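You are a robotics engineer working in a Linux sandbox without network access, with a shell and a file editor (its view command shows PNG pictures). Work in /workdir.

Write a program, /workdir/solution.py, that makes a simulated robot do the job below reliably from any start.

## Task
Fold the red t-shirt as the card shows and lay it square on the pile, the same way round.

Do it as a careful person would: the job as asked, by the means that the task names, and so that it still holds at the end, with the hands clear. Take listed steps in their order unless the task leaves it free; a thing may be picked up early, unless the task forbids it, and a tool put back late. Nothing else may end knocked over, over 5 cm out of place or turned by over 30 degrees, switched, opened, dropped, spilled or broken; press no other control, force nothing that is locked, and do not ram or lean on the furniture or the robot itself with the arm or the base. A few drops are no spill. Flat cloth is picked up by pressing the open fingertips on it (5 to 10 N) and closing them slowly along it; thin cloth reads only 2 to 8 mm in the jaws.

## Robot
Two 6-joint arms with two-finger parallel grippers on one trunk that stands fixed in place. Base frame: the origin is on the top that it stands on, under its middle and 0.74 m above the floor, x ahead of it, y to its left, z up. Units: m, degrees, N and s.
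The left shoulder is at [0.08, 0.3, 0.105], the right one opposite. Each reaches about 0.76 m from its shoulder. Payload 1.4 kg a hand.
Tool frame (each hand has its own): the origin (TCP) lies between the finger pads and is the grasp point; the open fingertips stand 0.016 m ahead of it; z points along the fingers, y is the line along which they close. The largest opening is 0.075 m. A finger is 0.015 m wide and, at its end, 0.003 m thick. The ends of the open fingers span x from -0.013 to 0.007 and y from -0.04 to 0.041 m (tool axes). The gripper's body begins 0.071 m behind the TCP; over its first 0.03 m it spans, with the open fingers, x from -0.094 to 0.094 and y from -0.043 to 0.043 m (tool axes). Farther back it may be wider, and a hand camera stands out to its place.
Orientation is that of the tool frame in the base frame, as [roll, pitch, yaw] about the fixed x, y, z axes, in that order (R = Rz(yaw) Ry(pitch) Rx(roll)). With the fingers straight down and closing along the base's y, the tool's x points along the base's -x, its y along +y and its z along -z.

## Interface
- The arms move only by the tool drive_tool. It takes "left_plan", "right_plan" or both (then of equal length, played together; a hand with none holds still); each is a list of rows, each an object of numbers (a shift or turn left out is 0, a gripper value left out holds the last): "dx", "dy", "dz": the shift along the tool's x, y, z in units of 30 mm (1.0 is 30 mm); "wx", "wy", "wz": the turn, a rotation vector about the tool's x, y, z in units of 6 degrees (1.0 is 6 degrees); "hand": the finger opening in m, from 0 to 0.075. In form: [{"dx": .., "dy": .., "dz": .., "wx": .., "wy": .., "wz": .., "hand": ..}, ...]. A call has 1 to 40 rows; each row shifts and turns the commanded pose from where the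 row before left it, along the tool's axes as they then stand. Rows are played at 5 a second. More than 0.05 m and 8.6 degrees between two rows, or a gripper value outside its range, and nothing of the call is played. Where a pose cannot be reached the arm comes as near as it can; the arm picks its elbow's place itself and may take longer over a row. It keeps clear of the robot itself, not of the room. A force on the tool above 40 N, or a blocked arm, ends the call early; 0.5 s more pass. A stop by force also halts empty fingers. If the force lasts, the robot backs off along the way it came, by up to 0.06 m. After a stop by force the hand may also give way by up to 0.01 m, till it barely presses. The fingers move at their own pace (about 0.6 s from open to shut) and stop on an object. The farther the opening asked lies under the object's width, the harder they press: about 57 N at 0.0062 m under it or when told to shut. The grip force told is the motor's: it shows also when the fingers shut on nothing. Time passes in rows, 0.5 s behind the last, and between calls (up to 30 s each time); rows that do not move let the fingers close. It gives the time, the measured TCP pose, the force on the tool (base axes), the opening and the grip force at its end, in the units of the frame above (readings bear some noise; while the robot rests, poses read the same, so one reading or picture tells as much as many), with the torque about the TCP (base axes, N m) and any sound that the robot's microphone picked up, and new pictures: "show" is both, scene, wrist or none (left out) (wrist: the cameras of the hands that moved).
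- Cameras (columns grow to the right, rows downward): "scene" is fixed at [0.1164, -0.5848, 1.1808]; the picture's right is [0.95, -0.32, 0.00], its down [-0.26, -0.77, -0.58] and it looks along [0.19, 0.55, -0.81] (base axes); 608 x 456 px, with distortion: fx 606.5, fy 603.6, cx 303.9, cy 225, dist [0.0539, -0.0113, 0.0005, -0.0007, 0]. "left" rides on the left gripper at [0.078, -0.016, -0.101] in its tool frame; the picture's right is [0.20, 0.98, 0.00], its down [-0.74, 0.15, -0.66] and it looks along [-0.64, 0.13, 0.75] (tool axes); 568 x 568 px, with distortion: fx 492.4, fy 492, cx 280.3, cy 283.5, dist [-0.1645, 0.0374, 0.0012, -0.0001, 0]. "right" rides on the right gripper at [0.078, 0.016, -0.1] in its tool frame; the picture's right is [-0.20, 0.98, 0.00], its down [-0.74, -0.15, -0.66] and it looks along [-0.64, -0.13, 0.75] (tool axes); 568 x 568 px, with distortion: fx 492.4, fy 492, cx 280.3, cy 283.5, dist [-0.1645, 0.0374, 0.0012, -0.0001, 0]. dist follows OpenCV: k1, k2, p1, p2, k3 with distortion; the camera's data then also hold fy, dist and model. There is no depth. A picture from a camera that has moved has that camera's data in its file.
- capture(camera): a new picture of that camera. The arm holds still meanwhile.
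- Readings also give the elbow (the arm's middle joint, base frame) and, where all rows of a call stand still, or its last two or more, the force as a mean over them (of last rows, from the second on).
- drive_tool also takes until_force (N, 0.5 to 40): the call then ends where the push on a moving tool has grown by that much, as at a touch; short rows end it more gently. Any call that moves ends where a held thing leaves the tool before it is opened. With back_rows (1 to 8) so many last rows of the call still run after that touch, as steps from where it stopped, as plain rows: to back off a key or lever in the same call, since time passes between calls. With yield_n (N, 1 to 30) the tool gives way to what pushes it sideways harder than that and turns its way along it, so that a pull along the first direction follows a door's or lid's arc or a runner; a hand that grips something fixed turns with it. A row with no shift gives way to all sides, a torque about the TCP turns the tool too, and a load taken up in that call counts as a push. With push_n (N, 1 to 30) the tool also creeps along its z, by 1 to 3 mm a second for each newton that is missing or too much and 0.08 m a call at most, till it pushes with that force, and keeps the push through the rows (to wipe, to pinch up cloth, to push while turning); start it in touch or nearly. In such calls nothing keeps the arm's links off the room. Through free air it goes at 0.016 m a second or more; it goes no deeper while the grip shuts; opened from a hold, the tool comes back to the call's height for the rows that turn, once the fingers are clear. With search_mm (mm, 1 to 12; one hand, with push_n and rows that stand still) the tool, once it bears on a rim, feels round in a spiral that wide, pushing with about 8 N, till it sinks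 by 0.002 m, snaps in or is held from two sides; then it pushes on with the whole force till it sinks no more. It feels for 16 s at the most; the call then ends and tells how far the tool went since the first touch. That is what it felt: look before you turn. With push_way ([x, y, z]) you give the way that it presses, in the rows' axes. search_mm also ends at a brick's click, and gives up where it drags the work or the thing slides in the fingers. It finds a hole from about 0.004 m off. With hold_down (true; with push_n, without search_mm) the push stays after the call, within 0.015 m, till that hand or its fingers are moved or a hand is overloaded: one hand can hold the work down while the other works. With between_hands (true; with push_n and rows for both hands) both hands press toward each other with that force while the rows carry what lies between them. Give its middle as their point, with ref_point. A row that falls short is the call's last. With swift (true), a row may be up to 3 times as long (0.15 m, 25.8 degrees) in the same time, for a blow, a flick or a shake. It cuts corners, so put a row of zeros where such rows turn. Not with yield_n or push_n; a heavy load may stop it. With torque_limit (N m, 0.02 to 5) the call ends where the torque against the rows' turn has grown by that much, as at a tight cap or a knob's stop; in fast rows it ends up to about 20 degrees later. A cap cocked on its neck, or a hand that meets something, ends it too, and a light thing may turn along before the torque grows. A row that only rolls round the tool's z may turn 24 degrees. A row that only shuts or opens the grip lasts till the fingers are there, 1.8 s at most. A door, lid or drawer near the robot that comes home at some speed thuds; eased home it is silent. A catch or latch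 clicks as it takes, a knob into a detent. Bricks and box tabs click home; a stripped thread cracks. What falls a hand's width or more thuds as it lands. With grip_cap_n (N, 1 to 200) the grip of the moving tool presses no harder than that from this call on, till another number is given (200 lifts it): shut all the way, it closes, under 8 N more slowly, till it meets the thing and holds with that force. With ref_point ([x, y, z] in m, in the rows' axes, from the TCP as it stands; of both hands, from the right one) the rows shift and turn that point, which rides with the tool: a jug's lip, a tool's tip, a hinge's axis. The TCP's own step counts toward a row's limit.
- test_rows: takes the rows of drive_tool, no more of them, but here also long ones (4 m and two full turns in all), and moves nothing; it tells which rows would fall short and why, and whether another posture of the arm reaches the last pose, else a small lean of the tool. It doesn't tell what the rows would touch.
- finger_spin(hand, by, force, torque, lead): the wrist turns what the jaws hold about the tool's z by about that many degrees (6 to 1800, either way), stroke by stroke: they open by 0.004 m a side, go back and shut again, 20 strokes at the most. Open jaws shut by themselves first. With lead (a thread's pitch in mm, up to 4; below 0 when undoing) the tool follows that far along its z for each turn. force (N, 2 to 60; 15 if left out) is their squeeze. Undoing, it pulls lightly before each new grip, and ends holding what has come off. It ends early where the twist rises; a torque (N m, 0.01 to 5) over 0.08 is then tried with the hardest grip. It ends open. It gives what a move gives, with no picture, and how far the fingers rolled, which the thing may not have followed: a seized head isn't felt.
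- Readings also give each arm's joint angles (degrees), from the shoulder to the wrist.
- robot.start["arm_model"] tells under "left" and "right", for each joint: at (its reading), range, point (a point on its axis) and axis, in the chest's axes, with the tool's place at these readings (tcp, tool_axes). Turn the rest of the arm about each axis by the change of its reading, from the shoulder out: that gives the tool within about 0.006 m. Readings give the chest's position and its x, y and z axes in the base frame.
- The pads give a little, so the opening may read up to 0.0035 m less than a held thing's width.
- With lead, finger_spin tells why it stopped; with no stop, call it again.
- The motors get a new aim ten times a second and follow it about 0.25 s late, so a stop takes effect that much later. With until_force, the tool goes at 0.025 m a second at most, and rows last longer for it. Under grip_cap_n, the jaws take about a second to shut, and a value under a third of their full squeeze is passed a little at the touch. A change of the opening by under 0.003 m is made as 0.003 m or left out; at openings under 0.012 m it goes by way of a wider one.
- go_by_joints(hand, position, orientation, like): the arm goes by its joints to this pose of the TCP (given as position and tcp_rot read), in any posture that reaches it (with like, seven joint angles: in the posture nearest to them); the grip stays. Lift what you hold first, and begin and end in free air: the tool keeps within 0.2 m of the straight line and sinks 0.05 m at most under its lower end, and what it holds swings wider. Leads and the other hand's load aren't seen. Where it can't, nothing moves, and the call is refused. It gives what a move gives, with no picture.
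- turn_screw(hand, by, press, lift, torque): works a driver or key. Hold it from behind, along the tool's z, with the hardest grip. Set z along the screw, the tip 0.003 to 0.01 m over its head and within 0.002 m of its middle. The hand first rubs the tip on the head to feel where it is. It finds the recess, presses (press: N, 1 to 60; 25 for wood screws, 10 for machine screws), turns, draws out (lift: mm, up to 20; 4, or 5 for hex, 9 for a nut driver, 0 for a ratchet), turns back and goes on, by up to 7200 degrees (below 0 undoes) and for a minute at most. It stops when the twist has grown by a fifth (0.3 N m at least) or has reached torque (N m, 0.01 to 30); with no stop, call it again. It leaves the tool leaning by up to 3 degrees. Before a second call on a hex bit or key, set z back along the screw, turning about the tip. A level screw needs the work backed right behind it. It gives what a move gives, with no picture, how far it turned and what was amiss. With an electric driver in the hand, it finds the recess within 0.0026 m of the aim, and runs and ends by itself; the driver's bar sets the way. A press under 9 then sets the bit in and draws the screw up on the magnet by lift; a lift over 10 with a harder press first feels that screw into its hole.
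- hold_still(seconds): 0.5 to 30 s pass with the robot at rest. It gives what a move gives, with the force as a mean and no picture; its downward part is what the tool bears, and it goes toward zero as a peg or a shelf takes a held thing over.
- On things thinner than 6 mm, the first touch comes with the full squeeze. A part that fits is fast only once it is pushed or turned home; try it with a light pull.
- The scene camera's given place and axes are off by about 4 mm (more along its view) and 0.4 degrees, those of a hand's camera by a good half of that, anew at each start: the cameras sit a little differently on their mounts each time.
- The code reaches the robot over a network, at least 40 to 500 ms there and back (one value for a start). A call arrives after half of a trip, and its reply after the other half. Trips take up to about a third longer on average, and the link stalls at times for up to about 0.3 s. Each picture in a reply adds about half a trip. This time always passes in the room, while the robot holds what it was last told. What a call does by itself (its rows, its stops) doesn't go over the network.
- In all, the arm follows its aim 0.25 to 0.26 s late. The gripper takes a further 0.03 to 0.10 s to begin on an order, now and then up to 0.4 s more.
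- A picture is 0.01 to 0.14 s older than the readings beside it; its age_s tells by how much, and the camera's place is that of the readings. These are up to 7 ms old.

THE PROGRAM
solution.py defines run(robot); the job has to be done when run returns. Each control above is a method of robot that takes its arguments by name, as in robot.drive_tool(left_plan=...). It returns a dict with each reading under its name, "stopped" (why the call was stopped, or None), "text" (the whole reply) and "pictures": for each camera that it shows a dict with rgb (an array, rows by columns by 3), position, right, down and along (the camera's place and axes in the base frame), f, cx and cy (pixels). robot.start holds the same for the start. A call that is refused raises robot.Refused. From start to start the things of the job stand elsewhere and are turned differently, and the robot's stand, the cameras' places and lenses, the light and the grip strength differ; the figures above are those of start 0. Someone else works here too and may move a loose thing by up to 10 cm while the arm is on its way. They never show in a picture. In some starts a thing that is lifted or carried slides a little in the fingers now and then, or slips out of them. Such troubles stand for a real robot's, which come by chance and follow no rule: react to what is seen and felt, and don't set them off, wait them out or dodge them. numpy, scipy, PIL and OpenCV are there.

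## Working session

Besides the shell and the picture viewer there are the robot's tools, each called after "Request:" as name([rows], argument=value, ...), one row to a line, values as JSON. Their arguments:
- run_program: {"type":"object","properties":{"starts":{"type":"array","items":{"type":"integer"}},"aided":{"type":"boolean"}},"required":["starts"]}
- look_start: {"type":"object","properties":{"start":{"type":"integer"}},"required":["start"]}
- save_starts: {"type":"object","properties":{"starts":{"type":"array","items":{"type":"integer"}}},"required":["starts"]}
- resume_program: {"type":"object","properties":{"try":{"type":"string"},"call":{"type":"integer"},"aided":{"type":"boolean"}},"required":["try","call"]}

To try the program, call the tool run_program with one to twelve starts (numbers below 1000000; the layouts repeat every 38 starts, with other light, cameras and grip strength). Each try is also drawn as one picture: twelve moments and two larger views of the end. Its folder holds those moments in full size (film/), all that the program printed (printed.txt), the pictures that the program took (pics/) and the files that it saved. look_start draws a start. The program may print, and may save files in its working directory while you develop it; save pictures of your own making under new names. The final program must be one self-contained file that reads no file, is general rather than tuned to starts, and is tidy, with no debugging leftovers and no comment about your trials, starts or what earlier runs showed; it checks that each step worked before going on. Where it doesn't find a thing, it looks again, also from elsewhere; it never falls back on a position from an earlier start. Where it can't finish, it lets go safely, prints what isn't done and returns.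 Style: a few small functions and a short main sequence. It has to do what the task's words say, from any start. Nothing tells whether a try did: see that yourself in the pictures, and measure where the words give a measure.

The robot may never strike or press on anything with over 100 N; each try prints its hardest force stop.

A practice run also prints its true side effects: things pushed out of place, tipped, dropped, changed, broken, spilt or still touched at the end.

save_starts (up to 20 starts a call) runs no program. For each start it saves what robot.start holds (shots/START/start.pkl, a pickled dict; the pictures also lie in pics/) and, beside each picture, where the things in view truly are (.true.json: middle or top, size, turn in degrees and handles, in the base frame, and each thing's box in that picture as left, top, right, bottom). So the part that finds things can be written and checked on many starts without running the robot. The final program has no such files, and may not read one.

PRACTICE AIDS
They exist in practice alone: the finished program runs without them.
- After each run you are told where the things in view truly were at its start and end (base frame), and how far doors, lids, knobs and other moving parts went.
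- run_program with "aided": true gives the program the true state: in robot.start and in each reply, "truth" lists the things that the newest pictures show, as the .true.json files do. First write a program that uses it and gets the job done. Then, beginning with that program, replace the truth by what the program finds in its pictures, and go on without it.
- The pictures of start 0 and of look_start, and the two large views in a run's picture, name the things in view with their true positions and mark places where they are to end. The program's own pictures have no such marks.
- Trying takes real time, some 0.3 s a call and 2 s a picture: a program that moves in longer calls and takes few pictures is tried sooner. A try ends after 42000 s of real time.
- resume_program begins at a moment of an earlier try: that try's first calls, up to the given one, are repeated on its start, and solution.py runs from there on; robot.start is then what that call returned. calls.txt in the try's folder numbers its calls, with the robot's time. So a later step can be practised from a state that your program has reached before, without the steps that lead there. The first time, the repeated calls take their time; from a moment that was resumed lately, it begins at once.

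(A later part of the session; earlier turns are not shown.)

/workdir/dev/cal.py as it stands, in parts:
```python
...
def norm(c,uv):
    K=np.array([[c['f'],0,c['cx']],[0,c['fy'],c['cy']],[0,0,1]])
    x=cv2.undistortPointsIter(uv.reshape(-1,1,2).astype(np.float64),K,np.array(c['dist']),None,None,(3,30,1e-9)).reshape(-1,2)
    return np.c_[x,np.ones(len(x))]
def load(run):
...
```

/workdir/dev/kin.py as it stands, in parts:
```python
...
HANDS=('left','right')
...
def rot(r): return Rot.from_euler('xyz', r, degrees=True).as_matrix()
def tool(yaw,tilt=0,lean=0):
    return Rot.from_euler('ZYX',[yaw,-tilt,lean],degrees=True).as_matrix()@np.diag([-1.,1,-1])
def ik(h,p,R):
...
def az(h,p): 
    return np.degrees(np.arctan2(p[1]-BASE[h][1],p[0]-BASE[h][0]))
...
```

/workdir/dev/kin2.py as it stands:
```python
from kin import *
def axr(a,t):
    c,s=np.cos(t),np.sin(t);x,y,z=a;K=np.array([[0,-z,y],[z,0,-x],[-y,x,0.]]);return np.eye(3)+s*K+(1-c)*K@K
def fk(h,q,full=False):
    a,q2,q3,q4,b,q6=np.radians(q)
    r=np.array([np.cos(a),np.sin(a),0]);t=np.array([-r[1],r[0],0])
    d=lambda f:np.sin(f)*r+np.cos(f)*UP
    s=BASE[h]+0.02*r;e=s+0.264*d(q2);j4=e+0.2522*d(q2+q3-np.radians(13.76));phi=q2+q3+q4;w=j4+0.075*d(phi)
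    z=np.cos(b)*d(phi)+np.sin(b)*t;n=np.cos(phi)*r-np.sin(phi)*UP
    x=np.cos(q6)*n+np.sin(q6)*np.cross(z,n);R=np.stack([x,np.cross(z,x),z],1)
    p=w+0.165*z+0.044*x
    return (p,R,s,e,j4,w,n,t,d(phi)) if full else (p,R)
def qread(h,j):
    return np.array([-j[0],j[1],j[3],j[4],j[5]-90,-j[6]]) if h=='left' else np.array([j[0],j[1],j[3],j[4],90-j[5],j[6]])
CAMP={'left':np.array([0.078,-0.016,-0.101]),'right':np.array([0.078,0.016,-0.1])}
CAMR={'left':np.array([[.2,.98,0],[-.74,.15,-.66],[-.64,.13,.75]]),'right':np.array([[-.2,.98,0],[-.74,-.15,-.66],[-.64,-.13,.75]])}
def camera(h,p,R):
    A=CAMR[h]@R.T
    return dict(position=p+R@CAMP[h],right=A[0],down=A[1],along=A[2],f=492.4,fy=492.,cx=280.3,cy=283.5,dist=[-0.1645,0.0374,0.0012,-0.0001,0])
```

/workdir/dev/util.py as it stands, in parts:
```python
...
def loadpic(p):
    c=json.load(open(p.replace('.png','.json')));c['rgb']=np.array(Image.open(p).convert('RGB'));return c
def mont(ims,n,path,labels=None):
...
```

```bash
cd /workdir/dev; python3 - <<'E'
from kin2 import *
import pickle
np.set_printoptions(precision=1,suppress=True,linewidth=150)
for run in ('006_start18','006_start3'):
  L=pickle.load(open(f'../runs/{run}/log.pkl','rb'));prev={}
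  for l in L[:23]:
    for h,g in l['goals'].items():
        if h=='left': continue
        p,R=fk(h,g);q=qread(h,l['r'][h+'_joint angles'])
        print(run[-2:],(np.array(l['r'][h+'_position'])-p)*1000,q-g,np.sign(g-prev.get(h,g)).astype(int),l['r'][h+'_contact_force'],l['r']['time_s']);prev[h]=g
E
```

```text
18 [ 2.2 -2.5 -1.5] [-1.   0.6 -0.5  1.  -0.1 -1.5] [0 0 0 0 0 0] [0.8, -1.1, 0.6] 62.7
18 [-0.7 -0.6 -3.8] [-1.   0.4  0.5  1.2  1.1 -0.4] [ 1 -1 -1 -1 -1 -1] [0.4, -0.6, -1.8] 64.8
18 [-2.9  0.   0.6] [ 0.1 -0.3 -0.3  0.7 -0.6 -0.4] [-1  1  1 -1  1  1] [0.1, 0.0, 1.8] 66.1
18 [ 3.1 -0.9 -4.2] [-1.1  0.7  0.   1.6  0.1 -1.1] [ 1 -1 -1  1  1 -1] [0.2, -1.2, -1.4] 67.6
18 [-1.9  1.8  7.1] [ 0.2 -0.5 -0.6 -0.6  0.5 -0.5] [-1  1  1  1 -1  1] [-1.4, -0.3, 1.9] 69.9
18 [-2.1 -1.  -5.6] [-0.2 -0.3  0.8  1.  -0.3 -0.2] [-1  1 -1 -1  1 -1] [-1.5, 0.7, -2.2] 71.4
18 [-2.9  1.7 -1.1] [-0.  -0.6  1.  -0.3  0.8  0.4] [-1  1 -1  1 -1 -1] [0.4, 0.4, -0.1] 72.7
18 [ 3.4 -1.4  0.2] [-0.8  0.1 -0.1 -0.4 -0.2 -0.9] [ 1 -1  1  1  1  1] [0.4, -0.1, 0.3] 74.0
18 [ 3.  -8.6  4.6] [-0.6 -2.1  2.4  0.1  0.2  0.3] [ 1  1 -1 -1 -1 -1] [-1.3, -12.6, -3.7] 78.9
18 [-1.5  4.6 -8.6] [ 0.3  0.8  0.5 -0.8  0.6 -0.7] [-1 -1 -1  1 -1  1] [-2.2, -4.0, -3.3] 80.8
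18 [ 4.2  3.5 -5.6] [-0.   1.3 -1.  -0.3 -0.6  0.1] [-1 -1  1  1  1 -1] [1.7, 3.0, 1.6] 82.5
18 [-2.3 -0.5  3.8] [ 0.2 -0.2 -0.6  0.7  0.4 -0.2] [ 1  1 -1 -1 -1  1] [-1.2, -5.4, -2.3] 84.0
18 [-3.7  0.7  7.3] [ 0.1 -0.7 -0.1  0.4  0.5  0.3] [-1  1 -1 -1 -1 -1] [2.9, 3.7, 1.7] 85.7
18 [ 3.1  0.1 -5.4] [-0.2  0.9 -0.8  0.6  0.2 -0.3] [ 1 -1  1  1 -1  1] [-0.3, -2.4, -2.6] 87.2
18 [ 1.8  1.5 -5. ] [ 0.2  0.6  0.2 -0.4 -0.7 -0.4] [-1 -1  1  1  1  1] [2.1, 4.1, 1.5] 89.3
18 [-3.6 -6.   2. ] [-0.2 -1.5  1.8  0.3  0.7 -0.4] [ 1  1 -1 -1 -1  1] [-1.8, -3.8, -2.3] 90.8
18 [ 3.4 -5.2  5.2] [-0.4 -0.8  0.2  0.4 -0.7  0.5] [ 1  1  1 -1  1 -1] [-3.0, -5.0, -1.9] 92.9
18 [ 0.7 -3.9  5.3] [-0.4 -0.7 -0.2  1.4 -0.2 -0.4] [ 1  1 -1 -1  1 -1] [-1.3, -2.5, 0.1] 96.0
18 [ -1.2   0.9 -10. ] [-0.1  0.8  0.4 -0.2  0.8 -0.6] [-1 -1  1  1 -1  1] [-4.0, -4.4, -3.5] 97.5
18 [  2.6   1.1 -11. ] [-0.3  0.9  0.6 -0.5  0.6 -0.7] [ 1 -1 -1  1 -1  1] [1.4, 2.6, 0.7] 100.4
18 [ 4.  -4.3  3.9] [-0.2  0.4 -0.8 -0.7 -0.6  0. ] [-1 -1  1  1  1 -1] [1.1, 0.7, 1.6] 104.9
18 [ 4.  -4.3  3.9] [-0.2  0.4 -0.8 -0.7 -0.6  0. ] [0 0 0 0 0 0] [1.4, -0.1, 1.9] 106.0
t3 [ 2.5 -0.8 -0.4] [-0.5  0.7 -0.7  0.7 -0.3 -0.9] [0 0 0 0 0 0] [0.9, -1.3, 1.4] 6.2
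t3 [-1.1  1.3  1.4] [-0.1  0.3 -0.5  0.6  0.4 -0. ] [-1 -1  1 -1 -1 -1] [0.8, 1.3, 1.7] 8.3
t3 [-0.4 -2.1 -1.9] [-0.6  0.1 -0.1  0.9 -0.1 -0.7] [ 1  1 -1 -1  1  1] [1.2, -1.1, 1.5] 10.0
t3 [-0.4 -0.7 -3.3] [-0.5  0.2  0.3  0.8  0.6  0.2] [ 1 -1 -1  1 -1 -1] [-0.3, -0.8, -2.1] 11.9
t3 [0.9 1.1 3.2] [ 0.1 -0.1 -0.6 -0.4 -0.4 -0.4] [-1  1  1  1  1  1] [-0.5, 1.0, 0.2] 14.2
t3 [ 2.7 -0.   0. ] [-1.   0.6  0.   0.3  0.9 -0.6] [ 1 -1 -1  1 -1 -1] [0.1, 0.4, -2.3] 16.2
t3 [-1.6  1.2  2. ] [ 0.3 -0.2 -0.6  0.5 -0.7  0.2] [-1  1  1 -1  1 -1] [-0.4, 0.4, 0.8] 18.2
t3 [ 2.6 -0.  -1.3] [-0.8  0.3  0.4 -0.2  0.8 -0.6] [ 1 -1 -1  1 -1  1] [-1.2, 0.4, -3.6] 20.4
t3 [-2.4 -3.9  2.9] [-0.1 -1.   0.8  0.8  0.3  0.5] [ 1  1 -1 -1 -1 -1] [1.1, -0.6, -0.3] 25.4
t3 [ 2.1  3.7 -4.9] [ 0.1  1.3 -0.8 -0.1 -0.3  0. ] [-1 -1  1  1  1 -1] [1.2, 2.6, 0.3] 29.0
t3 [-1.7 -1.7  6.1] [ 0.1 -0.5 -0.8  0.9 -0.4 -0.3] [-1  1 -1 -1  1  1] [1.9, 2.3, 2.3] 30.6
t3 [-5.4 -1.2  3.6] [ 0.2 -0.7 -0.1  1.2  0.5 -0.2] [-1  1 -1 -1 -1  1] [-2.7, -1.7, -0.6] 33.5
t3 [-0.4  5.1 -9.5] [ 0.4  1.3 -0.1 -0.1  0.4 -0.2] [-1 -1 -1  1 -1  1] [1.4, 1.8, 0.3] 36.1
t3 [ 1.9 -4.4  3.4] [-0.3 -0.7  0.6  0.1 -0.4  0.3] [ 1  1  1 -1  1 -1] [-3.6, -4.2, -2.1] 38.7
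t3 [ 0.3  3.5 -5.3] [ 0.2  1.3 -1.2  0.3  0.4 -0.3] [-1 -1  1  1 -1  1] [-0.9, -1.6, -3.0] 41.8
t3 [ 2.6 -3.3 -1.5] [-0.3  0.2 -0.4  0.8 -0.4  0.1] [ 1  1  1 -1  1 -1] [0.9, 1.6, 1.4] 44.3
t3 [ 4.4 -0.8  5.5] [-0.5 -0.4 -0.4 -0.1 -0.4  0. ] [ 1  1 -1  1  1 -1] [0.2, -0.2, 0.7] 47.3
t3 [-2.8  1.9 -8.7] [ 0.3  0.9 -0.1  0.6  0.8 -0.6] [-1 -1  1 -1 -1  1] [1.6, 2.4, 1.9] 50.2
t3 [ 0.6 -1.2  4.2] [-0.3 -1.1  0.9 -0.7  0.6 -0.3] [ 1  1 -1  1 -1  1] [-1.6, -7.3, -4.6] 52.8
t3 [-4.1 -2.6  7.1] [ 0.1 -1.1  0.2  1.  -0.3  0.3] [-1  1 -1 -1  1 -1] [-2.1, -0.9, 0.9] 57.1
t3 [5.  0.  2.6] [ 0.3  0.6 -0.7 -0.5  0.2 -0.1] [-1 -1  1  1 -1  1] [-0.3, -0.2, -1.2] 62.5
t3 [ 5.  -0.2  2.6] [ 0.3  0.6 -0.7 -0.6  0.2 -0.1] [0 0 0 0 0 0] [0.2, -0.3, 0.6] 64.0
```

```bash
cd /workdir/dev; cat > mot2.py <<'E'
from kin2 import *
import os
TIP=np.array([-0.003,0,0.016]); DEAD=np.array([0.4,0.9,0.6,0.6,0.55,0.45])
KNOWN={h+'_'+k for h in HANDS for k in ('position','tcp_rot','contact_force','mean force','ft_torque','opening','grasp_force','joint angles','elbow')}|{'time_s','chest position','chest axes'}
def red(r): return [t for t in r['truth'] if t['name']=='red t-shirt'][0]
def start_no(): return int(os.getcwd().split('start')[-1].split('_')[0])
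def solve(h,v):
    best=None
    for t in np.arange(v[4],135,1.):
        R=tool(v[3],t,v[5]); q,m=ik(h,v[:3]-R@TIP,R)
        if m>=4: return q
        if best is None or m>best[0]: best=(m,q)
    print('  UNREACHABLE',h,np.round(v,3),best[0]); return best[1]
def vec(h,q):
    p,R=fk(h,q); e=Rot.from_matrix(R@np.diag([-1.,1,-1])).as_euler('ZYX',degrees=True)
    if abs((e[0]-q[0]+180)%360-180)>125 : e=np.array([e[0]+180,-180-e[1],e[2]+180]); e=(e+180)%360-180
    return np.r_[p+R@TIP,e[0],-e[1],e[2]]
class Arms:
    def __init__(s,robot):
        s.r=robot; s.last=robot.start; s.q={}; s.sent={}; s.way={}; s.v={}; s.open={}; s.off={h:np.zeros(6) for h in HANDS}
        for h in HANDS: s.sync(h); s.open[h]=s.last[h+'_opening']
    def meas(s,h): return qread(h,s.last[h+'_joint angles'])+s.off[h]
    def tip(s,h): p,R=fk(h,s.meas(h)); return p+R@TIP
    def sync(s,h):
        s.q[h]=s.meas(h); s.sent[h]=fk(h,s.q[h]-s.off[h]); s.way[h]=np.zeros(6); s.v[h]=vec(h,s.q[h])
    def go(s,*steps,tag='',**kw):
        """steps: left/right = [x,y,z,yaw,tilt,lean] line move; lq/rq joint move; lo/ro opening; v speed; n rows"""
        rows={h:[] for h in HANDS}; used=set(); swift=False
        for st in steps:
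            path={}; size=0
            for h in HANDS:
                if h in st:
                    a=s.v[h].copy(); b=a.copy()
                    for i,x in enumerate(st[h]):
                        if x is not None: b[i]=x
                    b=np.r_[b[:4],vec(h,solve(h,b))[4] if abs(b[4])<80 and b[5]==0 and vec(h,solve(h,b))[4]<88 else b[4],b[5]]
                    path[h]=lambda f,a=a,b=b,h=h:solve(h,a+(b-a)*f); s.v[h]=b
                elif h[0]+'q' in st:
                    a=s.q[h].copy(); b=np.array(st[h[0]+'q'],float); path[h]=lambda f,a=a,b=b:a+(b-a)*f; s.v[h]=vec(h,b)
                if h in path or h[0]+'o' in st: used.add(h)
            for h in path:
                F=[fk(h,path[h](f)) for f in np.linspace(0,1,7)]
                size=max([size]+[6*max(np.linalg.norm(a[0]-b[0])/(st.get('v',0.22)/5),np.degrees(Rot.from_matrix(a[1].T@b[1]).magnitude())/st.get('w',14)) for a,b in zip(F,F[1:])])
            n=st.get('n') or max(1,int(np.ceil(size-1e-6)))
            for i in range(n):
                for h in HANDS:
                    if h in path:
                        q=path[h]((i+1)/n); s.way[h]=np.clip(s.way[h]+(q-s.q[h])/0.7,-1,1); s.q[h]=q
                    (p,R),(p2,S)=s.sent[h],fk(h,s.q[h]-s.off[h]+DEAD*s.way[h]); s.sent[h]=(p2,S)
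                    d=R.T@(p2-p); w=np.degrees(Rot.from_matrix(R.T@S).as_rotvec())
                    swift|=bool(np.linalg.norm(d)>0.0495 or np.linalg.norm(w)>8.5)
                    row=dict(zip(('dx','dy','dz','wx','wy','wz'),map(float,np.r_[d/0.03,w/6])))
                    if h[0]+'o' in st: row['hand']=float(s.open[h]+(st[h[0]+'o']-s.open[h])*((i+1)/n if st.get('ramp') else 1))
                    rows[h].append(row)
            for h in HANDS: s.open[h]=st.get(h[0]+'o',s.open[h])
        N=len(rows['left']); show=kw.pop('show','none'); t=time.time()
        if swift: kw['swift']=True
        for k in range(0,N,40):
            s.last=s.r.drive_tool(**{h+'_plan':rows[h][k:k+40] for h in used},show=show if k+40>=N else 'none',**kw)
            notes=[l for l in s.last['text'].split('\n') if l.split(':')[0].strip() not in KNOWN and 'joints allow' not in l]
            short=s.last['stopped'] or 'out of reach' in s.last['text']
            if short: break
        for h in sorted(used):
            print('%-7s t=%.1f real=%.0f rows=%d%s'%(tag,s.last['time_s'],time.time()-t,N,'S'*swift),h[0],np.round(s.v[h][:3],3),np.round(s.v[h][3:]),'err',np.round((s.tip(h)-s.v[h][:3])*1000),'F',s.last[h+'_contact_force'],'open',s.last[h+'_opening'],flush=True)
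            if short: s.sync(h)
        if notes or short: print('   NOTE',s.last['stopped'],notes,flush=True)
        return s.last
E
cat > ../solution.py <<'E'
import sys; sys.path.insert(0,'/workdir/dev')
from mot2 import *
import pickle
LOG=[]
VIEW={'left':[-12,-25,95,78,-45,-110],'right':[12,-25,95,78,45,110]}
PARK={'left':[10,-30,110,70,0,0],'right':[-10,-30,110,70,0,0]}
def run(robot):
    A=Arms(robot); T=red(robot.start)
    def go(*a,**k):
        r=A.go(*a,**k); LOG.append((k.get('tag'),dict(r))); pickle.dump(LOG,open('log.pkl','wb'))
        if k.get('show') and any(t['name']=='red t-shirt' for t in r['truth']): t=red(r); print('    ',t['own_corners'],t['neck'],t['lies_open'],t['top_z'])
        return r
    def pinch(P,yaw,op=0.04):
        go({**{h:[*P[h][:2],0.10,yaw[h],0,0] for h in P},'lo':op,'ro':op},{h:[None,None,0.07] for h in P},tag='hover',show='both')
        go({**{h:[None,None,-0.014] for h in P},'v':0.12},tag='down',show='wrist')
        go({**{h:[None,None,-0.012] for h in P},'lo':0,'ro':0,'n':5,'ramp':True},{**{h:[None,None,-0.010] for h in P},'n':2},{**{h:[None,None,0.05] for h in P},'v':0.15},tag='close',show='wrist')
    def both(x,z,w,y=0.02,t=0): return dict(left=[x,y+w/2,z,-10,t,0],right=[x,y-w/2,z,10,t,0])
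    def look():
        go({'lo':0.06,'ro':0.06,'left':[None,None,A.v['left'][2]+0.003],'right':[None,None,A.v['right'][2]+0.003],'n':3},{'left':[None,None,0.1],'right':[None,None,0.1]},{'lq':PARK['left'],'rq':PARK['right'],'lo':0.075,'ro':0.075},tag='away')
        go({'lq':VIEW['left']},tag='viewL',show='both')
        go({'lq':[-5,-5,85,72,-45,-110]},tag='viewL',show='wrist')
        go({'lq':PARK['left']},{'rq':VIEW['right']},tag='viewR',show='wrist')
        go({'rq':[5,-5,85,72,45,110]},tag='viewR',show='wrist')
        return go({'rq':PARK['right']},tag='park',show='scene')
    c=np.array(T['centre']); S=[np.array(T['own_corners'][k]) for k in (3,2)]
    P={h:p+(c-p)/np.linalg.norm(c-p)*0.008 for h,p in zip(HANDS,S)}
    pinch(P,{'left':-30,'right':30})
    go(both(0.3,0.2,0.26),both(0.38,0.5,0.33),tag='lift',show='both')
    go({**both(0.38,0.5,0.46)},until_force=6,tag='taut',show='both')
    w=np.linalg.norm(A.tip('left')-A.tip('right'))-0.005; print('w',w)
    go({**both(0.45,0.44,w),'n':1},{**both(0.36,0.51,w),'n':1},{**both(0.45,0.44,w),'n':1},{**both(0.36,0.51,w),'n':1},both(0.55,0.46,w),tag='shake',show='scene')
    go({**both(0.5,0.34,w),'v':0.15},both(0.26,0.06,w),both(0.17,0.015,w),tag='lay',show='scene')
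    T=red(look())
    H=sorted([np.array(x) for x in T['own_corners'][:2]],key=lambda p:-p[1]); c=np.array(T['centre'])
    P={h:p+(c-p)/np.linalg.norm(c-p)*0.015 for h,p in zip(HANDS,H)}
    pinch(P,{h:az(h,P[h]) for h in P})
    w=0.25
    go(both(0.42,0.3,w),both(0.42,0.5,w),tag='lift',show='both')
    go({**both(0.42,0.5,0.33)},until_force=6,tag='taut',show='both')
    w=np.linalg.norm(A.tip('left')-A.tip('right'))-0.005; print('w',w)
    go(both(0.55,0.47,w),{**both(0.5,0.34,w),'v':0.15},both(0.26,0.06,w),both(0.15,0.015,w),tag='lay',show='scene')
    look()
E
python3 - <<'E'
import sys; sys.path.insert(0,'/workdir/dev'); sys.path.insert(0,'/workdir')
import pickle,json,os,numpy as np
from mot2 import *
os.chdir('/workdir/tmp')
class R:
    def __init__(s):
        s.start=pickle.load(open('/workdir/shots/34/start.pkl','rb')); s.start['truth']=json.load(open('/workdir/shots/34/pics/000_scene.true.json'))['things']
        s.start.pop('pictures'); s.P={h:(np.array(s.start[h+'_position']),rot(s.start[h+'_tcp_rot'])) for h in HANDS}; s.t=0
    def drive_tool(s,**k):
        r=dict(s.start); r['text']=''
        for h in HANDS:
            for w in k.get(h+'_plan',[]):
                p,R=s.P[h]; d=np.array([w['dx'],w['dy'],w['dz']])*.03; a=np.array([w['wx'],w['wy'],w['wz']])*6
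                assert np.linalg.norm(d)<.15 and np.linalg.norm(a)<25.8,(d,a)
                s.P[h]=(p+R@d,R@Rot.from_rotvec(a,degrees=True).as_matrix())
                if ik(h,*s.P[h])[1]<0: print('limit',h,ik(h,*s.P[h]))
            q=ik(h,*s.P[h])[0]; sg=1 if h=='left' else -1
            r[h+'_joint angles']=[-sg*q[0],q[1],0,q[2],q[3],90+sg*q[4],-sg*q[5]]
        s.t+=0.7+0.2*len(k.get('left_plan',k.get('right_plan'))); r['time_s']=s.t
        return r
import solution; solution.run(R())
E
```

```text
hover   t=2.7 real=0 rows=10 l [0.197 0.001 0.07 ] [-30.  -0.   0.] err [-1. -0. -8.] F [-1.2, -0.1, -0.5] open 0.075
hover   t=2.7 real=0 rows=10 r [ 0.185 -0.167  0.07 ] [30. -0.  0.] err [-0. -0. -3.] F [-0.7, 0.4, -0.1] open 0.075
   NOTE None ['']
     [[0.158, -0.047, 0.002], [0.161, -0.139, 0.002], [0.182, -0.174, 0.001], [0.195, 0.009, 0.001]] [0.304, -0.131, 0.002] 0.21 0.073
down    t=4.2 real=0 rows=4 l [ 0.197  0.001 -0.014] [-30.  -0.   0.] err [-2.  2. -8.] F [-1.2, -0.1, -0.5] open 0.075
down    t=4.2 real=0 rows=4 r [ 0.185 -0.167 -0.014] [30. -0.  0.] err [-2. -2. -5.] F [-0.7, 0.4, -0.1] open 0.075
   NOTE None ['']
     [[0.158, -0.047, 0.002], [0.161, -0.139, 0.002], [0.182, -0.174, 0.001], [0.195, 0.009, 0.001]] [0.304, -0.131, 0.002] 0.21 0.073
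close   t=6.7 real=0 rows=9 l [0.197 0.001 0.05 ] [-30.  -0.   0.] err [ 0. -2.  7.] F [-1.2, -0.1, -0.5] open 0.075
close   t=6.7 real=0 rows=9 r [ 0.185 -0.167  0.05 ] [30.  0.  0.] err [1. 1. 5.] F [-0.7, 0.4, -0.1] open 0.075
   NOTE None ['']
     [[0.158, -0.047, 0.002], [0.161, -0.139, 0.002], [0.182, -0.174, 0.001], [0.195, 0.009, 0.001]] [0.304, -0.131, 0.002] 0.21 0.073
lift    t=10.0 real=0 rows=13S l [0.38  0.185 0.5  ] [-10.  76.   0.] err [6. 0. 0.] F [-1.2, -0.1, -0.5] open 0.075
lift    t=10.0 real=0 rows=13S r [ 0.38  -0.145  0.5  ] [10. 77.  0.] err [ 6. -1.  0.] F [-0.7, 0.4, -0.1] open 0.075
   NOTE None ['']
     [[0.158, -0.047, 0.002], [0.161, -0.139, 0.002], [0.182, -0.174, 0.001], [0.195, 0.009, 0.001]] [0.304, -0.131, 0.002] 0.21 0.073
taut    t=11.1 real=0 rows=2 l [0.38 0.25 0.5 ] [-10.  75.   0.] err [-9.  2.  5.] F [-1.2, -0.1, -0.5] open 0.075
taut    t=11.1 real=0 rows=2 r [ 0.38 -0.21  0.5 ] [10. 75.  0.] err [-8. -4.  5.] F [-0.7, 0.4, -0.1] open 0.075
   NOTE None ['']
     [[0.158, -0.047, 0.002], [0.161, -0.139, 0.002], [0.182, -0.174, 0.001], [0.195, 0.009, 0.001]] [0.304, -0.131, 0.002] 0.21 0.073
w 0.4610552672090466
shake   t=13.6 real=0 rows=9S l [0.55  0.251 0.46 ] [-10.  78.   0.] err [ 5.  2. -1.] F [-1.2, -0.1, -0.5] open 0.075
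shake   t=13.6 real=0 rows=9S r [ 0.55  -0.211  0.46 ] [10. 78.  0.] err [ 6. -1. -1.] F [-0.7, 0.4, -0.1] open 0.075
   NOTE None ['']
     [[0.158, -0.047, 0.002], [0.161, -0.139, 0.002], [0.182, -0.174, 0.001], [0.195, 0.009, 0.001]] [0.304, -0.131, 0.002] 0.21 0.073
lay     t=17.7 real=0 rows=17 l [0.17  0.251 0.015] [-10.   0.   0.] err [ 1. -1. -1.] F [-1.2, -0.1, -0.5] open 0.075
lay     t=17.7 real=0 rows=17 r [ 0.17  -0.211  0.015] [10.  0.  0.] err [-1.  3. -1.] F [-0.7, 0.4, -0.1] open 0.075
   NOTE None ['']
     [[0.158, -0.047, 0.002], [0.161, -0.139, 0.002], [0.182, -0.174, 0.001], [0.195, 0.009, 0.001]] [0.304, -0.131, 0.002] 0.21 0.073
away    t=20.4 real=0 rows=10 l [0.268 0.337 0.193] [10. 30.  0.] err [2. 3. 7.] F [-1.2, -0.1, -0.5] open 0.075
away    t=20.4 real=0 rows=10 r [ 0.268 -0.337  0.193] [-10.  30.   0.] err [ 3. -1.  7.] F [-0.7, 0.4, -0.1] open 0.075
   NOTE None ['']
viewL   t=22.7 real=0 rows=8S l [0.246 0.102 0.343] [ 73. -48. -26.] err [ 0. -3. -0.] F [-1.2, -0.1, -0.5] open 0.075
   NOTE None ['']
     [[0.158, -0.047, 0.002], [0.161, -0.139, 0.002], [0.182, -0.174, 0.001], [0.195, 0.009, 0.001]] [0.304, -0.131, 0.002] 0.21 0.073
viewL   t=24.0 real=0 rows=3 l [0.368 0.117 0.321] [ 84. -48. -20.] err [6. 1. 1.] F [-1.2, -0.1, -0.5] open 0.075
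   NOTE None ['']
     [[0.158, -0.047, 0.002], [0.161, -0.139, 0.002], [0.182, -0.174, 0.001], [0.195, 0.009, 0.001]] [0.304, -0.131, 0.002] 0.21 0.073
viewR   t=28.1 real=0 rows=17S l [0.268 0.337 0.193] [10. 30.  0.] err [-1.  3.  0.] F [-1.2, -0.1, -0.5] open 0.075
viewR   t=28.1 real=0 rows=17S r [ 0.246 -0.102  0.343] [-73. -48.  26.] err [0. 2. 0.] F [-0.7, 0.4, -0.1] open 0.075
   NOTE None ['']
     [[0.158, -0.047, 0.002], [0.161, -0.139, 0.002], [0.182, -0.174, 0.001], [0.195, 0.009, 0.001]] [0.304, -0.131, 0.002] 0.21 0.073
viewR   t=29.4 real=0 rows=3 r [ 0.368 -0.117  0.321] [-84. -48.  20.] err [ 6. -1.  1.] F [-0.7, 0.4, -0.1] open 0.075
   NOTE None ['']
     [[0.158, -0.047, 0.002], [0.161, -0.139, 0.002], [0.182, -0.174, 0.001], [0.195, 0.009, 0.001]] [0.304, -0.131, 0.002] 0.21 0.073
park    t=31.9 real=0 rows=9S r [ 0.268 -0.337  0.193] [-10.  30.   0.] err [-1. -4.  0.] F [-0.7, 0.4, -0.1] open 0.075
   NOTE None ['']
     [[0.158, -0.047, 0.002], [0.161, -0.139, 0.002], [0.182, -0.174, 0.001], [0.195, 0.009, 0.001]] [0.304, -0.131, 0.002] 0.21 0.073
hover   t=34.8 real=0 rows=11S l [ 0.17  -0.054  0.07 ] [-73.  -0.   0.] err [-3. -1. -5.] F [-1.2, -0.1, -0.5] open 0.075
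hover   t=34.8 real=0 rows=11S r [ 0.171 -0.129  0.07 ] [57. -0.  0.] err [-0. -1. -6.] F [-0.7, 0.4, -0.1] open 0.075
   NOTE None ['']
     [[0.158, -0.047, 0.002], [0.161, -0.139, 0.002], [0.182, -0.174, 0.001], [0.195, 0.009, 0.001]] [0.304, -0.131, 0.002] 0.21 0.073
down    t=36.3 real=0 rows=4 l [ 0.17  -0.054 -0.014] [-73.  -0.   0.] err [-4.  1. -8.] F [-1.2, -0.1, -0.5] open 0.075
down    t=36.3 real=0 rows=4 r [ 0.171 -0.129 -0.014] [57. -0.  0.] err [-2. -3. -5.] F [-0.7, 0.4, -0.1] open 0.075
   NOTE None ['']
     [[0.158, -0.047, 0.002], [0.161, -0.139, 0.002], [0.182, -0.174, 0.001], [0.195, 0.009, 0.001]] [0.304, -0.131, 0.002] 0.21 0.073
close   t=38.8 real=0 rows=9 l [ 0.17  -0.054  0.05 ] [-73.  -0.   0.] err [-3. -3.  8.] F [-1.2, -0.1, -0.5] open 0.075
close   t=38.8 real=0 rows=9 r [ 0.171 -0.129  0.05 ] [57. -0.  0.] err [1. 1. 5.] F [-0.7, 0.4, -0.1] open 0.075
   NOTE None ['']
     [[0.158, -0.047, 0.002], [0.161, -0.139, 0.002], [0.182, -0.174, 0.001], [0.195, 0.009, 0.001]] [0.304, -0.131, 0.002] 0.21 0.073
lift    t=42.5 real=0 rows=15S l [0.42  0.145 0.5  ] [-10.  79.   0.] err [-6.  3. 11.] F [-1.2, -0.1, -0.5] open 0.075
lift    t=42.5 real=0 rows=15S r [ 0.42  -0.105  0.5  ] [10. 80.  0.] err [-6. -4. 12.] F [-0.7, 0.4, -0.1] open 0.075
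   NOTE None ['']
     [[0.158, -0.047, 0.002], [0.161, -0.139, 0.002], [0.182, -0.174, 0.001], [0.195, 0.009, 0.001]] [0.304, -0.131, 0.002] 0.21 0.073
taut    t=43.4 real=0 rows=1 l [0.42  0.185 0.5  ] [-10.  77.   0.] err [-7.  5.  6.] F [-1.2, -0.1, -0.5] open 0.075
taut    t=43.4 real=0 rows=1 r [ 0.42  -0.145  0.5  ] [10. 79.  0.] err [-4. -4.  1.] F [-0.7, 0.4, -0.1] open 0.075
   NOTE None ['']
     [[0.158, -0.047, 0.002], [0.161, -0.139, 0.002], [0.182, -0.174, 0.001], [0.195, 0.009, 0.001]] [0.304, -0.131, 0.002] 0.21 0.073
w 0.33376542844804363
lay     t=48.3 real=0 rows=21S l [0.15  0.187 0.015] [-10.  -0.   0.] err [-2. -3. -1.] F [-1.2, -0.1, -0.5] open 0.075
lay     t=48.3 real=0 rows=21S r [ 0.15  -0.147  0.015] [10. -0.  0.] err [-2.  2.  0.] F [-0.7, 0.4, -0.1] open 0.075
   NOTE None ['']
     [[0.158, -0.047, 0.002], [0.161, -0.139, 0.002], [0.182, -0.174, 0.001], [0.195, 0.009, 0.001]] [0.304, -0.131, 0.002] 0.21 0.073
away    t=51.4 real=0 rows=12 l [0.268 0.337 0.193] [10. 30.  0.] err [2. 0. 7.] F [-1.2, -0.1, -0.5] open 0.075
away    t=51.4 real=0 rows=12 r [ 0.268 -0.337  0.193] [-10.  30.   0.] err [ 3. -1.  7.] F [-0.7, 0.4, -0.1] open 0.075
   NOTE None ['']
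viewL   t=53.7 real=0 rows=8S l [0.246 0.102 0.343] [ 73. -48. -26.] err [ 0. -3. -0.] F [-1.2, -0.1, -0.5] open 0.075
   NOTE None ['']
     [[0.158, -0.047, 0.002], [0.161, -0.139, 0.002], [0.182, -0.174, 0.001], [0.195, 0.009, 0.001]] [0.304, -0.131, 0.002] 0.21 0.073
viewL   t=55.0 real=0 rows=3 l [0.368 0.117 0.321] [ 84. -48. -20.] err [6. 1. 1.] F [-1.2, -0.1, -0.5] open 0.075
   NOTE None ['']
     [[0.158, -0.047, 0.002], [0.161, -0.139, 0.002], [0.182, -0.174, 0.001], [0.195, 0.009, 0.001]] [0.304, -0.131, 0.002] 0.21 0.073
viewR   t=59.1 real=0 rows=17S l [0.268 0.337 0.193] [10. 30.  0.] err [-1.  3.  0.] F [-1.2, -0.1, -0.5] open 0.075
viewR   t=59.1 real=0 rows=17S r [ 0.246 -0.102  0.343] [-73. -48.  26.] err [0. 2. 0.] F [-0.7, 0.4, -0.1] open 0.075
   NOTE None ['']
     [[0.158, -0.047, 0.002], [0.161, -0.139, 0.002], [0.182, -0.174, 0.001], [0.195, 0.009, 0.001]] [0.304, -0.131, 0.002] 0.21 0.073
viewR   t=60.4 real=0 rows=3 r [ 0.368 -0.117  0.321] [-84. -48.  20.] err [ 6. -1.  1.] F [-0.7, 0.4, -0.1] open 0.075
   NOTE None ['']
     [[0.158, -0.047, 0.002], [0.161, -0.139, 0.002], [0.182, -0.174, 0.001], [0.195, 0.009, 0.001]] [0.304, -0.131, 0.002] 0.21 0.073
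park    t=62.9 real=0 rows=9S r [ 0.268 -0.337  0.193] [-10.  30.   0.] err [-1. -4.  0.] F [-0.7, 0.4, -0.1] open 0.075
   NOTE None ['']
     [[0.158, -0.047, 0.002], [0.161, -0.139, 0.002], [0.182, -0.174, 0.001], [0.195, 0.009, 0.001]] [0.304, -0.131, 0.002] 0.21 0.073
```

```bash
cd /workdir; sed -i "s/    if abs((e\[0\]-q\[0\]+180)%360-180)>125 :/    if abs(e[2])>90:/" dev/mot2.py; sed -i "s/def pinch(P,yaw,op=0.04):/def pinch(P,yaw,op=0.04,tl=0):/; s/0.10,yaw\[h\],0,0\] for h in P/0.10,yaw[h],tl*(h=='left'),0] for h in P/; s/pinch(P,{'left':-30,'right':30})/pinch(P,{'left':-55,'right':5},tl=22)/" solution.py; sed -i "s/if notes or short: print/if any(notes) or short: print/" dev/mot2.py
```

```text
(no output)
```

Request:
run_program(starts=[34], aided=true)

```text
start 34: the program ran to its end; ended at 74 s after 25 calls; force stops 0; side effects: none; picture: runs/007_start34/film.png
truly, at the start (base frame, m): red t-shirt middle [0.214, -0.082, 0.028], its own corners (two of the hem, then the upper outer ends) [[0.158, -0.047, 0.002], [0.161, -0.139, 0.002], [0.182, -0.174, 0.001], [0.195, 0.009, 0.001]], the middle of its top edge [0.304, -0.131, 0.002], 21% lying open; folding card middle [0.529, -0.455, 0.133], turned -98.0 degrees; wash basket middle [0.545, 0.42, 0.043], turned -88.0 degrees; folded blue t-shirt middle [0.165, -0.505, 0.031], turned -55.0 degrees; folded yellow t-shirt middle [0.176, -0.508, 0.01], turned -58.0 degrees
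truly, at the end (base frame, m): red t-shirt middle [0.236, 0.073, 0.02], its own corners (two of the hem, then the upper outer ends) [[0.297, 0.124, 0.003], [0.261, 0.111, 0.001], [0.187, -0.123, 0.008], [0.186, 0.186, 0.012]], the middle of its top edge [0.347, 0.052, 0.002], 30% lying open; folded blue t-shirt middle [0.165, -0.505, 0.031], turned -55.0 degrees; folded yellow t-shirt middle [0.176, -0.508, 0.01], turned -58.0 degrees; folding card middle [0.529, -0.455, 0.133], turned -98.0 degrees; wash basket middle [0.545, 0.42, 0.043], turned -88.0 degrees
r [ 1. 41. -0.] F [-0.2, 0.7, -1.8] open 0.0
   NOTE stopped in row 1 (right hand): the force on the tool changed by as much as was asked; the commanded pose now lies on the row's line, as far along as the tool got ["stopped in row 1 (right hand): the force on the tool changed by as much as was asked; the commanded pose now lies on the row's line, as far along as the tool got"]
     [[0.298, 0.123, 0.005], [0.262, 0.111, 0.001], [0.188, -0.123, 0.008], [0.187, 0.183, 0.012]] [0.347, 0.052, 0.002] 0.29 0.065
w 0.2439752290483897
lay     t=58.9 real=7 rows=21 l [0.15  0.142 0.015] [-10.  -0.   0.] err [-0. -3.  3.] F [2.5, -2.1, 0.7] open 0.0
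lay     t=58.9 real=7 rows=21 r [ 0.15  -0.102  0.015] [10. -0.  0.] err [0. 2. 1.] F [2.1, 1.9, 0.4] open 0.0
     [[0.298, 0.124, 0.003], [0.261, 0.111, 0.001], [0.188, -0.123, 0.008], [0.186, 0.184, 0.012]] [0.346, 0.052, 0.002] 0.3 0.062
away    t=62.1 real=12 rows=12 l [0.268 0.337 0.193] [10. 30.  0.] err [-2.  1.  2.] F [-1.3, -1.2, -3.4] open 0.075
away    t=62.1 real=12 rows=12 r [ 0.268 -0.337  0.193] [-10.  30.   0.] err [2. 1. 5.] F [-0.9, 0.5, -2.5] open 0.0745
viewL   t=64.3 real=2 rows=8S l [0.246 0.102 0.343] [ 73. -48. -26.] err [ 2. -0. -2.] F [-0.8, -0.5, -1.0] open 0.075
     [[0.297, 0.124, 0.003], [0.261, 0.111, 0.001], [0.187, -0.123, 0.008], [0.186, 0.186, 0.012]] [0.347, 0.052, 0.002] 0.3 0.067
viewL   t=65.6 real=1 rows=3 l [0.368 0.117 0.321] [ 84. -48. -20.] err [ 3.  3. -1.] F [-3.7, -1.4, -2.9] open 0.075
     [[0.297, 0.124, 0.003], [0.261, 0.111, 0.001], [0.187, -0.123, 0.008], [0.186, 0.186, 0.012]] [0.347, 0.052, 0.002] 0.3 0.067
viewR   t=69.7 real=3 rows=17S l [0.268 0.337 0.193] [10. 30.  0.] err [-1. -1.  2.] F [1.9, -0.9, 1.1] open 0.075
viewR   t=69.7 real=3 rows=17S r [ 0.246 -0.102  0.343] [-73. -48.  26.] err [ 2. -2. -1.] F [-1.2, -0.2, -2.3] open 0.0745
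     [[0.297, 0.124, 0.003], [0.261, 0.111, 0.001], [0.187, -0.123, 0.008], [0.186, 0.186, 0.012]] [0.347, 0.052, 0.002] 0.3 0.067
viewR   t=71.1 real=1 rows=3 r [ 0.368 -0.117  0.321] [-84. -48.  20.] err [ 3. -2.  0.] F [0.4, -0.1, -0.1] open 0.0745
     [[0.297, 0.124, 0.003], [0.261, 0.111, 0.001], [0.187, -0.123, 0.008], [0.186, 0.186, 0.012]] [0.347, 0.052, 0.002] 0.3 0.067
park    t=73.5 real=2 rows=9S r [ 0.268 -0.337  0.193] [-10.  30.   0.] err [ 1. -0.  2.] F [0.6, 0.0, 1.4] open 0.0745
     [[0.297, 0.124, 0.003], [0.261, 0.111, 0.001], [0.187, -0.123, 0.008], [0.186, 0.186, 0.012]] [0.347, 0.052, 0.002] 0.3 0.067
```

```bash
cd /workdir; head -42 runs/007_start34/printed.txt | cut -c1-170
```

```text
hover   t=2.6 real=3 rows=10 l [0.197 0.001 0.07 ] [-55.  22.   0.] err [-1. -2. -2.] F [0.5, -0.2, 2.3] open 0.04
hover   t=2.6 real=3 rows=10 r [ 0.185 -0.167  0.07 ] [ 5. -0.  0.] err [-0.  0.  3.] F [0.5, 0.3, 2.4] open 0.04
     [[0.158, -0.047, 0.002], [0.161, -0.139, 0.002], [0.182, -0.174, 0.001], [0.195, 0.009, 0.001]] [0.304, -0.131, 0.002] 0.21 0.073
down    t=4.1 real=16 rows=4 l [ 0.197  0.001 -0.014] [-55.  22.   0.] err [  6. -19.  21.] F [-2.1, 1.1, 13.5] open 0.04
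down    t=4.1 real=16 rows=4 r [ 0.185 -0.167 -0.014] [5. 0. 0.] err [-2.  2. 18.] F [1.7, -2.3, 22.9] open 0.0396
     [[0.161, -0.05, 0.001], [0.162, -0.139, 0.002], [0.182, -0.173, 0.0], [0.202, -0.01, 0.001]] [0.305, -0.134, 0.002] 0.19 0.072
close   t=17.1 real=207 rows=9 l [0.197 0.001 0.05 ] [-55.  22.   0.] err [-2. -1. -1.] F [-0.1, 0.1, -3.1] open 0.0064
close   t=17.1 real=207 rows=9 r [ 0.185 -0.167  0.05 ] [5. 0. 0.] err [-3.  1.  3.] F [-0.2, -0.6, -1.0] open 0.0029
     [[0.167, -0.036, 0.002], [0.158, -0.135, 0.002], [0.18, -0.179, 0.048], [0.191, 0.006, 0.04]] [0.305, -0.136, 0.002] 0.19 0.087
lift    t=20.7 real=57 rows=13S l [0.38  0.185 0.5  ] [-10.  76.   0.] err [  4. -17. -12.] F [-1.9, -2.8, -5.4] open 0.0042
lift    t=20.7 real=57 rows=13S r [ 0.38  -0.145  0.5  ] [10. 77.  0.] err [ 3. 16.  0.] F [0.2, 3.6, 3.7] open 0.0029
     [[0.411, 0.107, 0.329], [0.352, 0.108, 0.312], [0.392, -0.128, 0.473], [0.379, 0.163, 0.484]] [0.437, 0.048, 0.353] 0.18 0.521
taut    t=21.8 real=19 rows=2 l [0.38 0.25 0.5 ] [-10.  75.   0.] err [  3. -92. -15.] F [1.0, -0.5, 0.7] open 0.0042
taut    t=21.8 real=19 rows=2 r [ 0.38 -0.21  0.5 ] [10. 75.  0.] err [ 3. 91. -2.] F [-0.8, 1.2, -2.1] open 0.0029
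   NOTE stopped in row 1 (left hand): the force on the tool changed by as much as was asked; the commanded pose now lies on the row's line, as far along as the tool got [
     [[0.414, 0.108, 0.326], [0.352, 0.113, 0.309], [0.392, -0.119, 0.47], [0.378, 0.154, 0.481]] [0.446, 0.05, 0.348] 0.18 0.519
w 0.2730490656280913
shake   t=24.5 real=36 rows=9S l [0.55  0.157 0.46 ] [-10.  80.   0.] err [ 2.  4. -9.] F [-4.9, -0.5, -5.6] open 0.0042
shake   t=24.5 real=36 rows=9S r [ 0.55  -0.117  0.46 ] [10. 82.  0.] err [ 5. -7.  1.] F [-4.6, 0.1, -7.0] open 0.0029
     [[0.593, 0.116, 0.288], [0.557, 0.12, 0.27], [0.567, -0.119, 0.426], [0.549, 0.156, 0.447]] [0.631, 0.063, 0.314] 0.18 0.484
lay     t=28.6 real=50 rows=17 l [0.17  0.157 0.015] [-10.  -0.   0.] err [ 19. -14.   6.] F [3.1, -3.7, 4.5] open 0.0042
lay     t=28.6 real=50 rows=17 r [ 0.17  -0.117  0.015] [10. -0.  0.] err [7. 2. 4.] F [2.0, 3.0, 0.8] open 0.0029
     [[0.299, 0.123, 0.002], [0.262, 0.111, 0.001], [0.179, -0.132, 0.012], [0.18, 0.143, 0.014]] [0.335, 0.045, 0.003] 0.27 0.059
away    t=31.8 real=15 rows=12 l [0.268 0.337 0.193] [10. 30.  0.] err [-5.  5.  3.] F [-0.7, -0.7, -2.2] open 0.075
away    t=31.8 real=15 rows=12 r [ 0.268 -0.337  0.193] [-10.  30.   0.] err [ -5. -11.   8.] F [1.3, -1.4, 0.3] open 0.075
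viewL   t=34.0 real=2 rows=8S l [0.246 0.102 0.343] [ 73. -48. -26.] err [ 8.  3. -2.] F [-1.8, -0.4, -3.4] open 0.075
     [[0.298, 0.123, 0.005], [0.262, 0.111, 0.001], [0.188, -0.123, 0.008], [0.18, 0.169, 0.012]] [0.346, 0.051, 0.002] 0.28 0.065
viewL   t=35.3 real=1 rows=3 l [0.368 0.117 0.321] [ 84. -48. -20.] err [6. 8. 1.] F [-3.1, -2.1, -3.9] open 0.075
     [[0.298, 0.123, 0.005], [0.262, 0.111, 0.001], [0.188, -0.123, 0.008], [0.18, 0.169, 0.012]] [0.346, 0.051, 0.002] 0.28 0.065
viewR   t=39.3 real=3 rows=17S l [0.268 0.337 0.193] [10. 30.  0.] err [-4.  7.  3.] F [1.0, -0.9, 1.8] open 0.075
viewR   t=39.3 real=3 rows=17S r [ 0.246 -0.102  0.343] [-73. -48.  26.] err [ 6. -6. -2.] F [-1.5, -0.8, -3.0] open 0.075
     [[0.298, 0.123, 0.005], [0.262, 0.111, 0.001], [0.188, -0.123, 0.008], [0.18, 0.169, 0.012]] [0.346, 0.051, 0.002] 0.28 0.065
viewR   t=40.7 real=1 rows=3 r [ 0.368 -0.117  0.321] [-84. -48.  20.] err [  4. -14.   2.] F [0.4, -0.2, -0.5] open 0.075
     [[0.298, 0.123, 0.005], [0.262, 0.111, 0.001], [0.188, -0.123, 0.008], [0.18, 0.169, 0.012]] [0.346, 0.051, 0.002] 0.28 0.065
park    t=43.1 real=2 rows=9S r [ 0.268 -0.337  0.193] [-10.  30.   0.] err [ -7. -12.   8.] F [0.0, 0.6, 0.3] open 0.075
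     [[0.298, 0.123, 0.005], [0.262, 0.111, 0.001], [0.188, -0.123, 0.008], [0.18, 0.169, 0.012]] [0.346, 0.051, 0.002] 0.28 0.065
hover   t=45.8 real=2 rows=12 l [0.287 0.114 0.07 ] [-39.   0.   0.] err [ 2. 47. 47.] F [-1.3, 1.2, -1.3] open 0.04
hover   t=45.8 real=2 rows=12 r [0.255 0.1   0.07 ] [64.  8.  0.] err [  9. -87.  44.] F [-2.9, -5.3, -2.8] open 0.04
   NOTE None ['left hand out of reach, approached as far as the arm can: row 10 (row 10: the arm would meet the other arm; short by 0.022 m and 5.0 degrees)', 'right hand
     [[0.298, 0.123, 0.005], [0.262, 0.111, 0.001], [0.188, -0.123, 0.008], [0.18, 0.169, 0.012]] [0.346, 0.051, 0.002] 0.28 0.065
down    t=46.9 real=1 rows=6 l [ 0.289  0.161 -0.014] [-28.   6.   1.] err [-0. -1. 89.] F [-1.8, 1.2, 0.6] open 0.04
down    t=46.9 real=1 rows=6 r [ 0.263  0.012 -0.014] [49. 12. -1.] err [-1.  0. 89.] F [0.7, 0.9, 1.9] open 0.04
```

View /workdir/runs/007_start34/film.png

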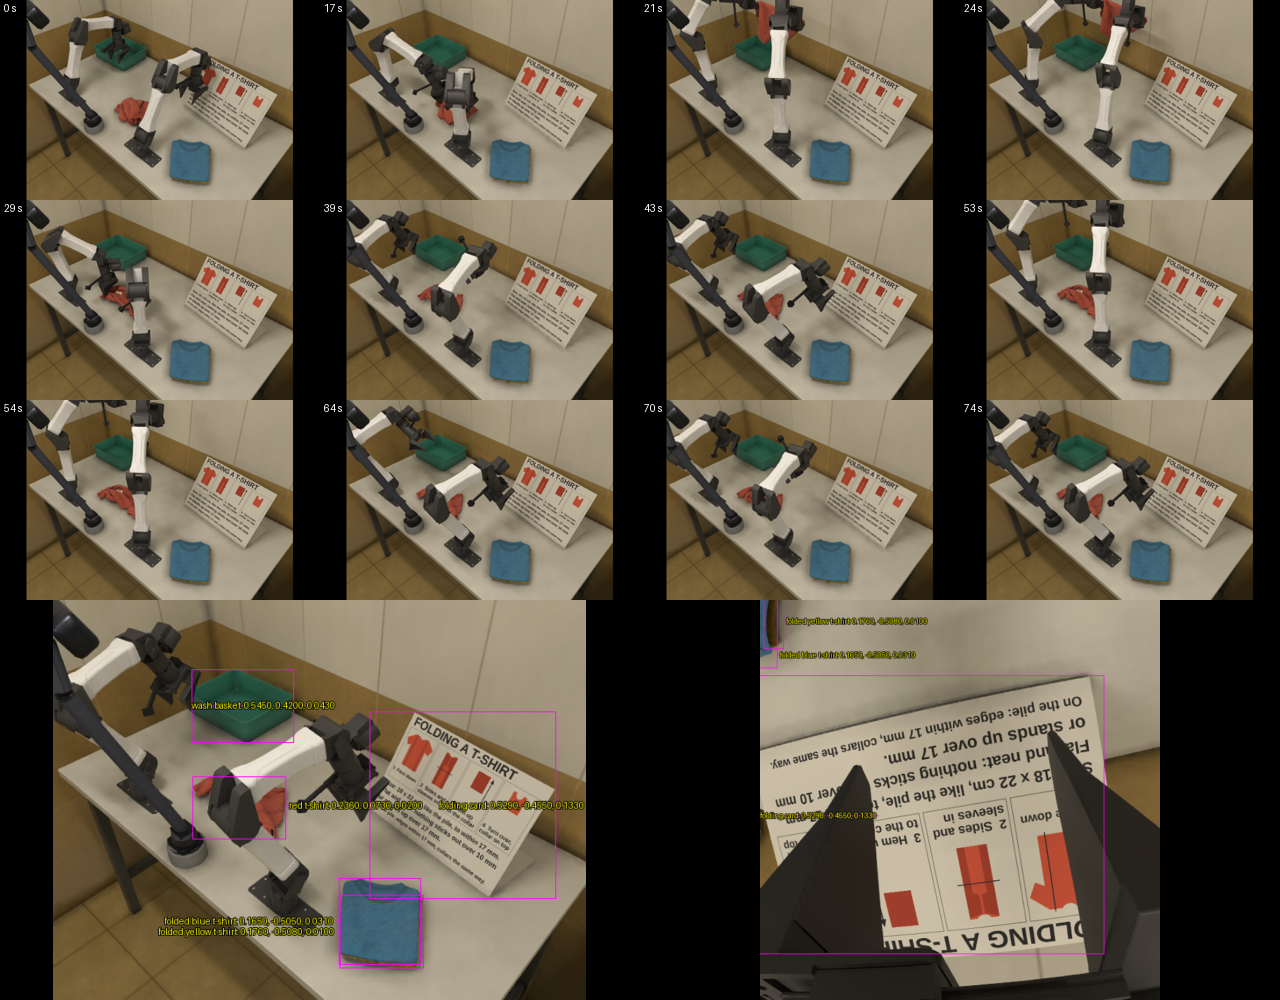

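```bash
cd /workdir/dev; python3 -c "
from util import *
d='../runs/007_start34/pics/'
N=['001_left','002_left','003_left','004_left','001_right','002_right','003_right','004_right','009_left','012_right']
mont([cv2.resize(loadpic(d+n+'.png')['rgb'],(440,440),interpolation=cv2.INTER_AREA) for n in N],4,'../tmp/t.png',N)
"
```

```text
Traceback (most recent call last):
  File "<string>", line 5, in <module>
    mont([cv2.resize(loadpic(d+n+'.png')['rgb'],(440,440),interpolation=cv2.INTER_AREA) for n in N],4,'../tmp/t.png',N)
                     ~~~~~~~^^^^^^^^^^^^
  File "/workdir/dev/util.py", line 23, in loadpic
    c=json.load(open(p.replace('.png','.json')));c['rgb']=np.array(Image.open(p).convert('RGB'));return c
                ~~~~^^^^^^^^^^^^^^^^^^^^^^^^^^^
FileNotFoundError: [Errno 2] No such file or directory: '../runs/007_start34/pics/004_left.json'
```

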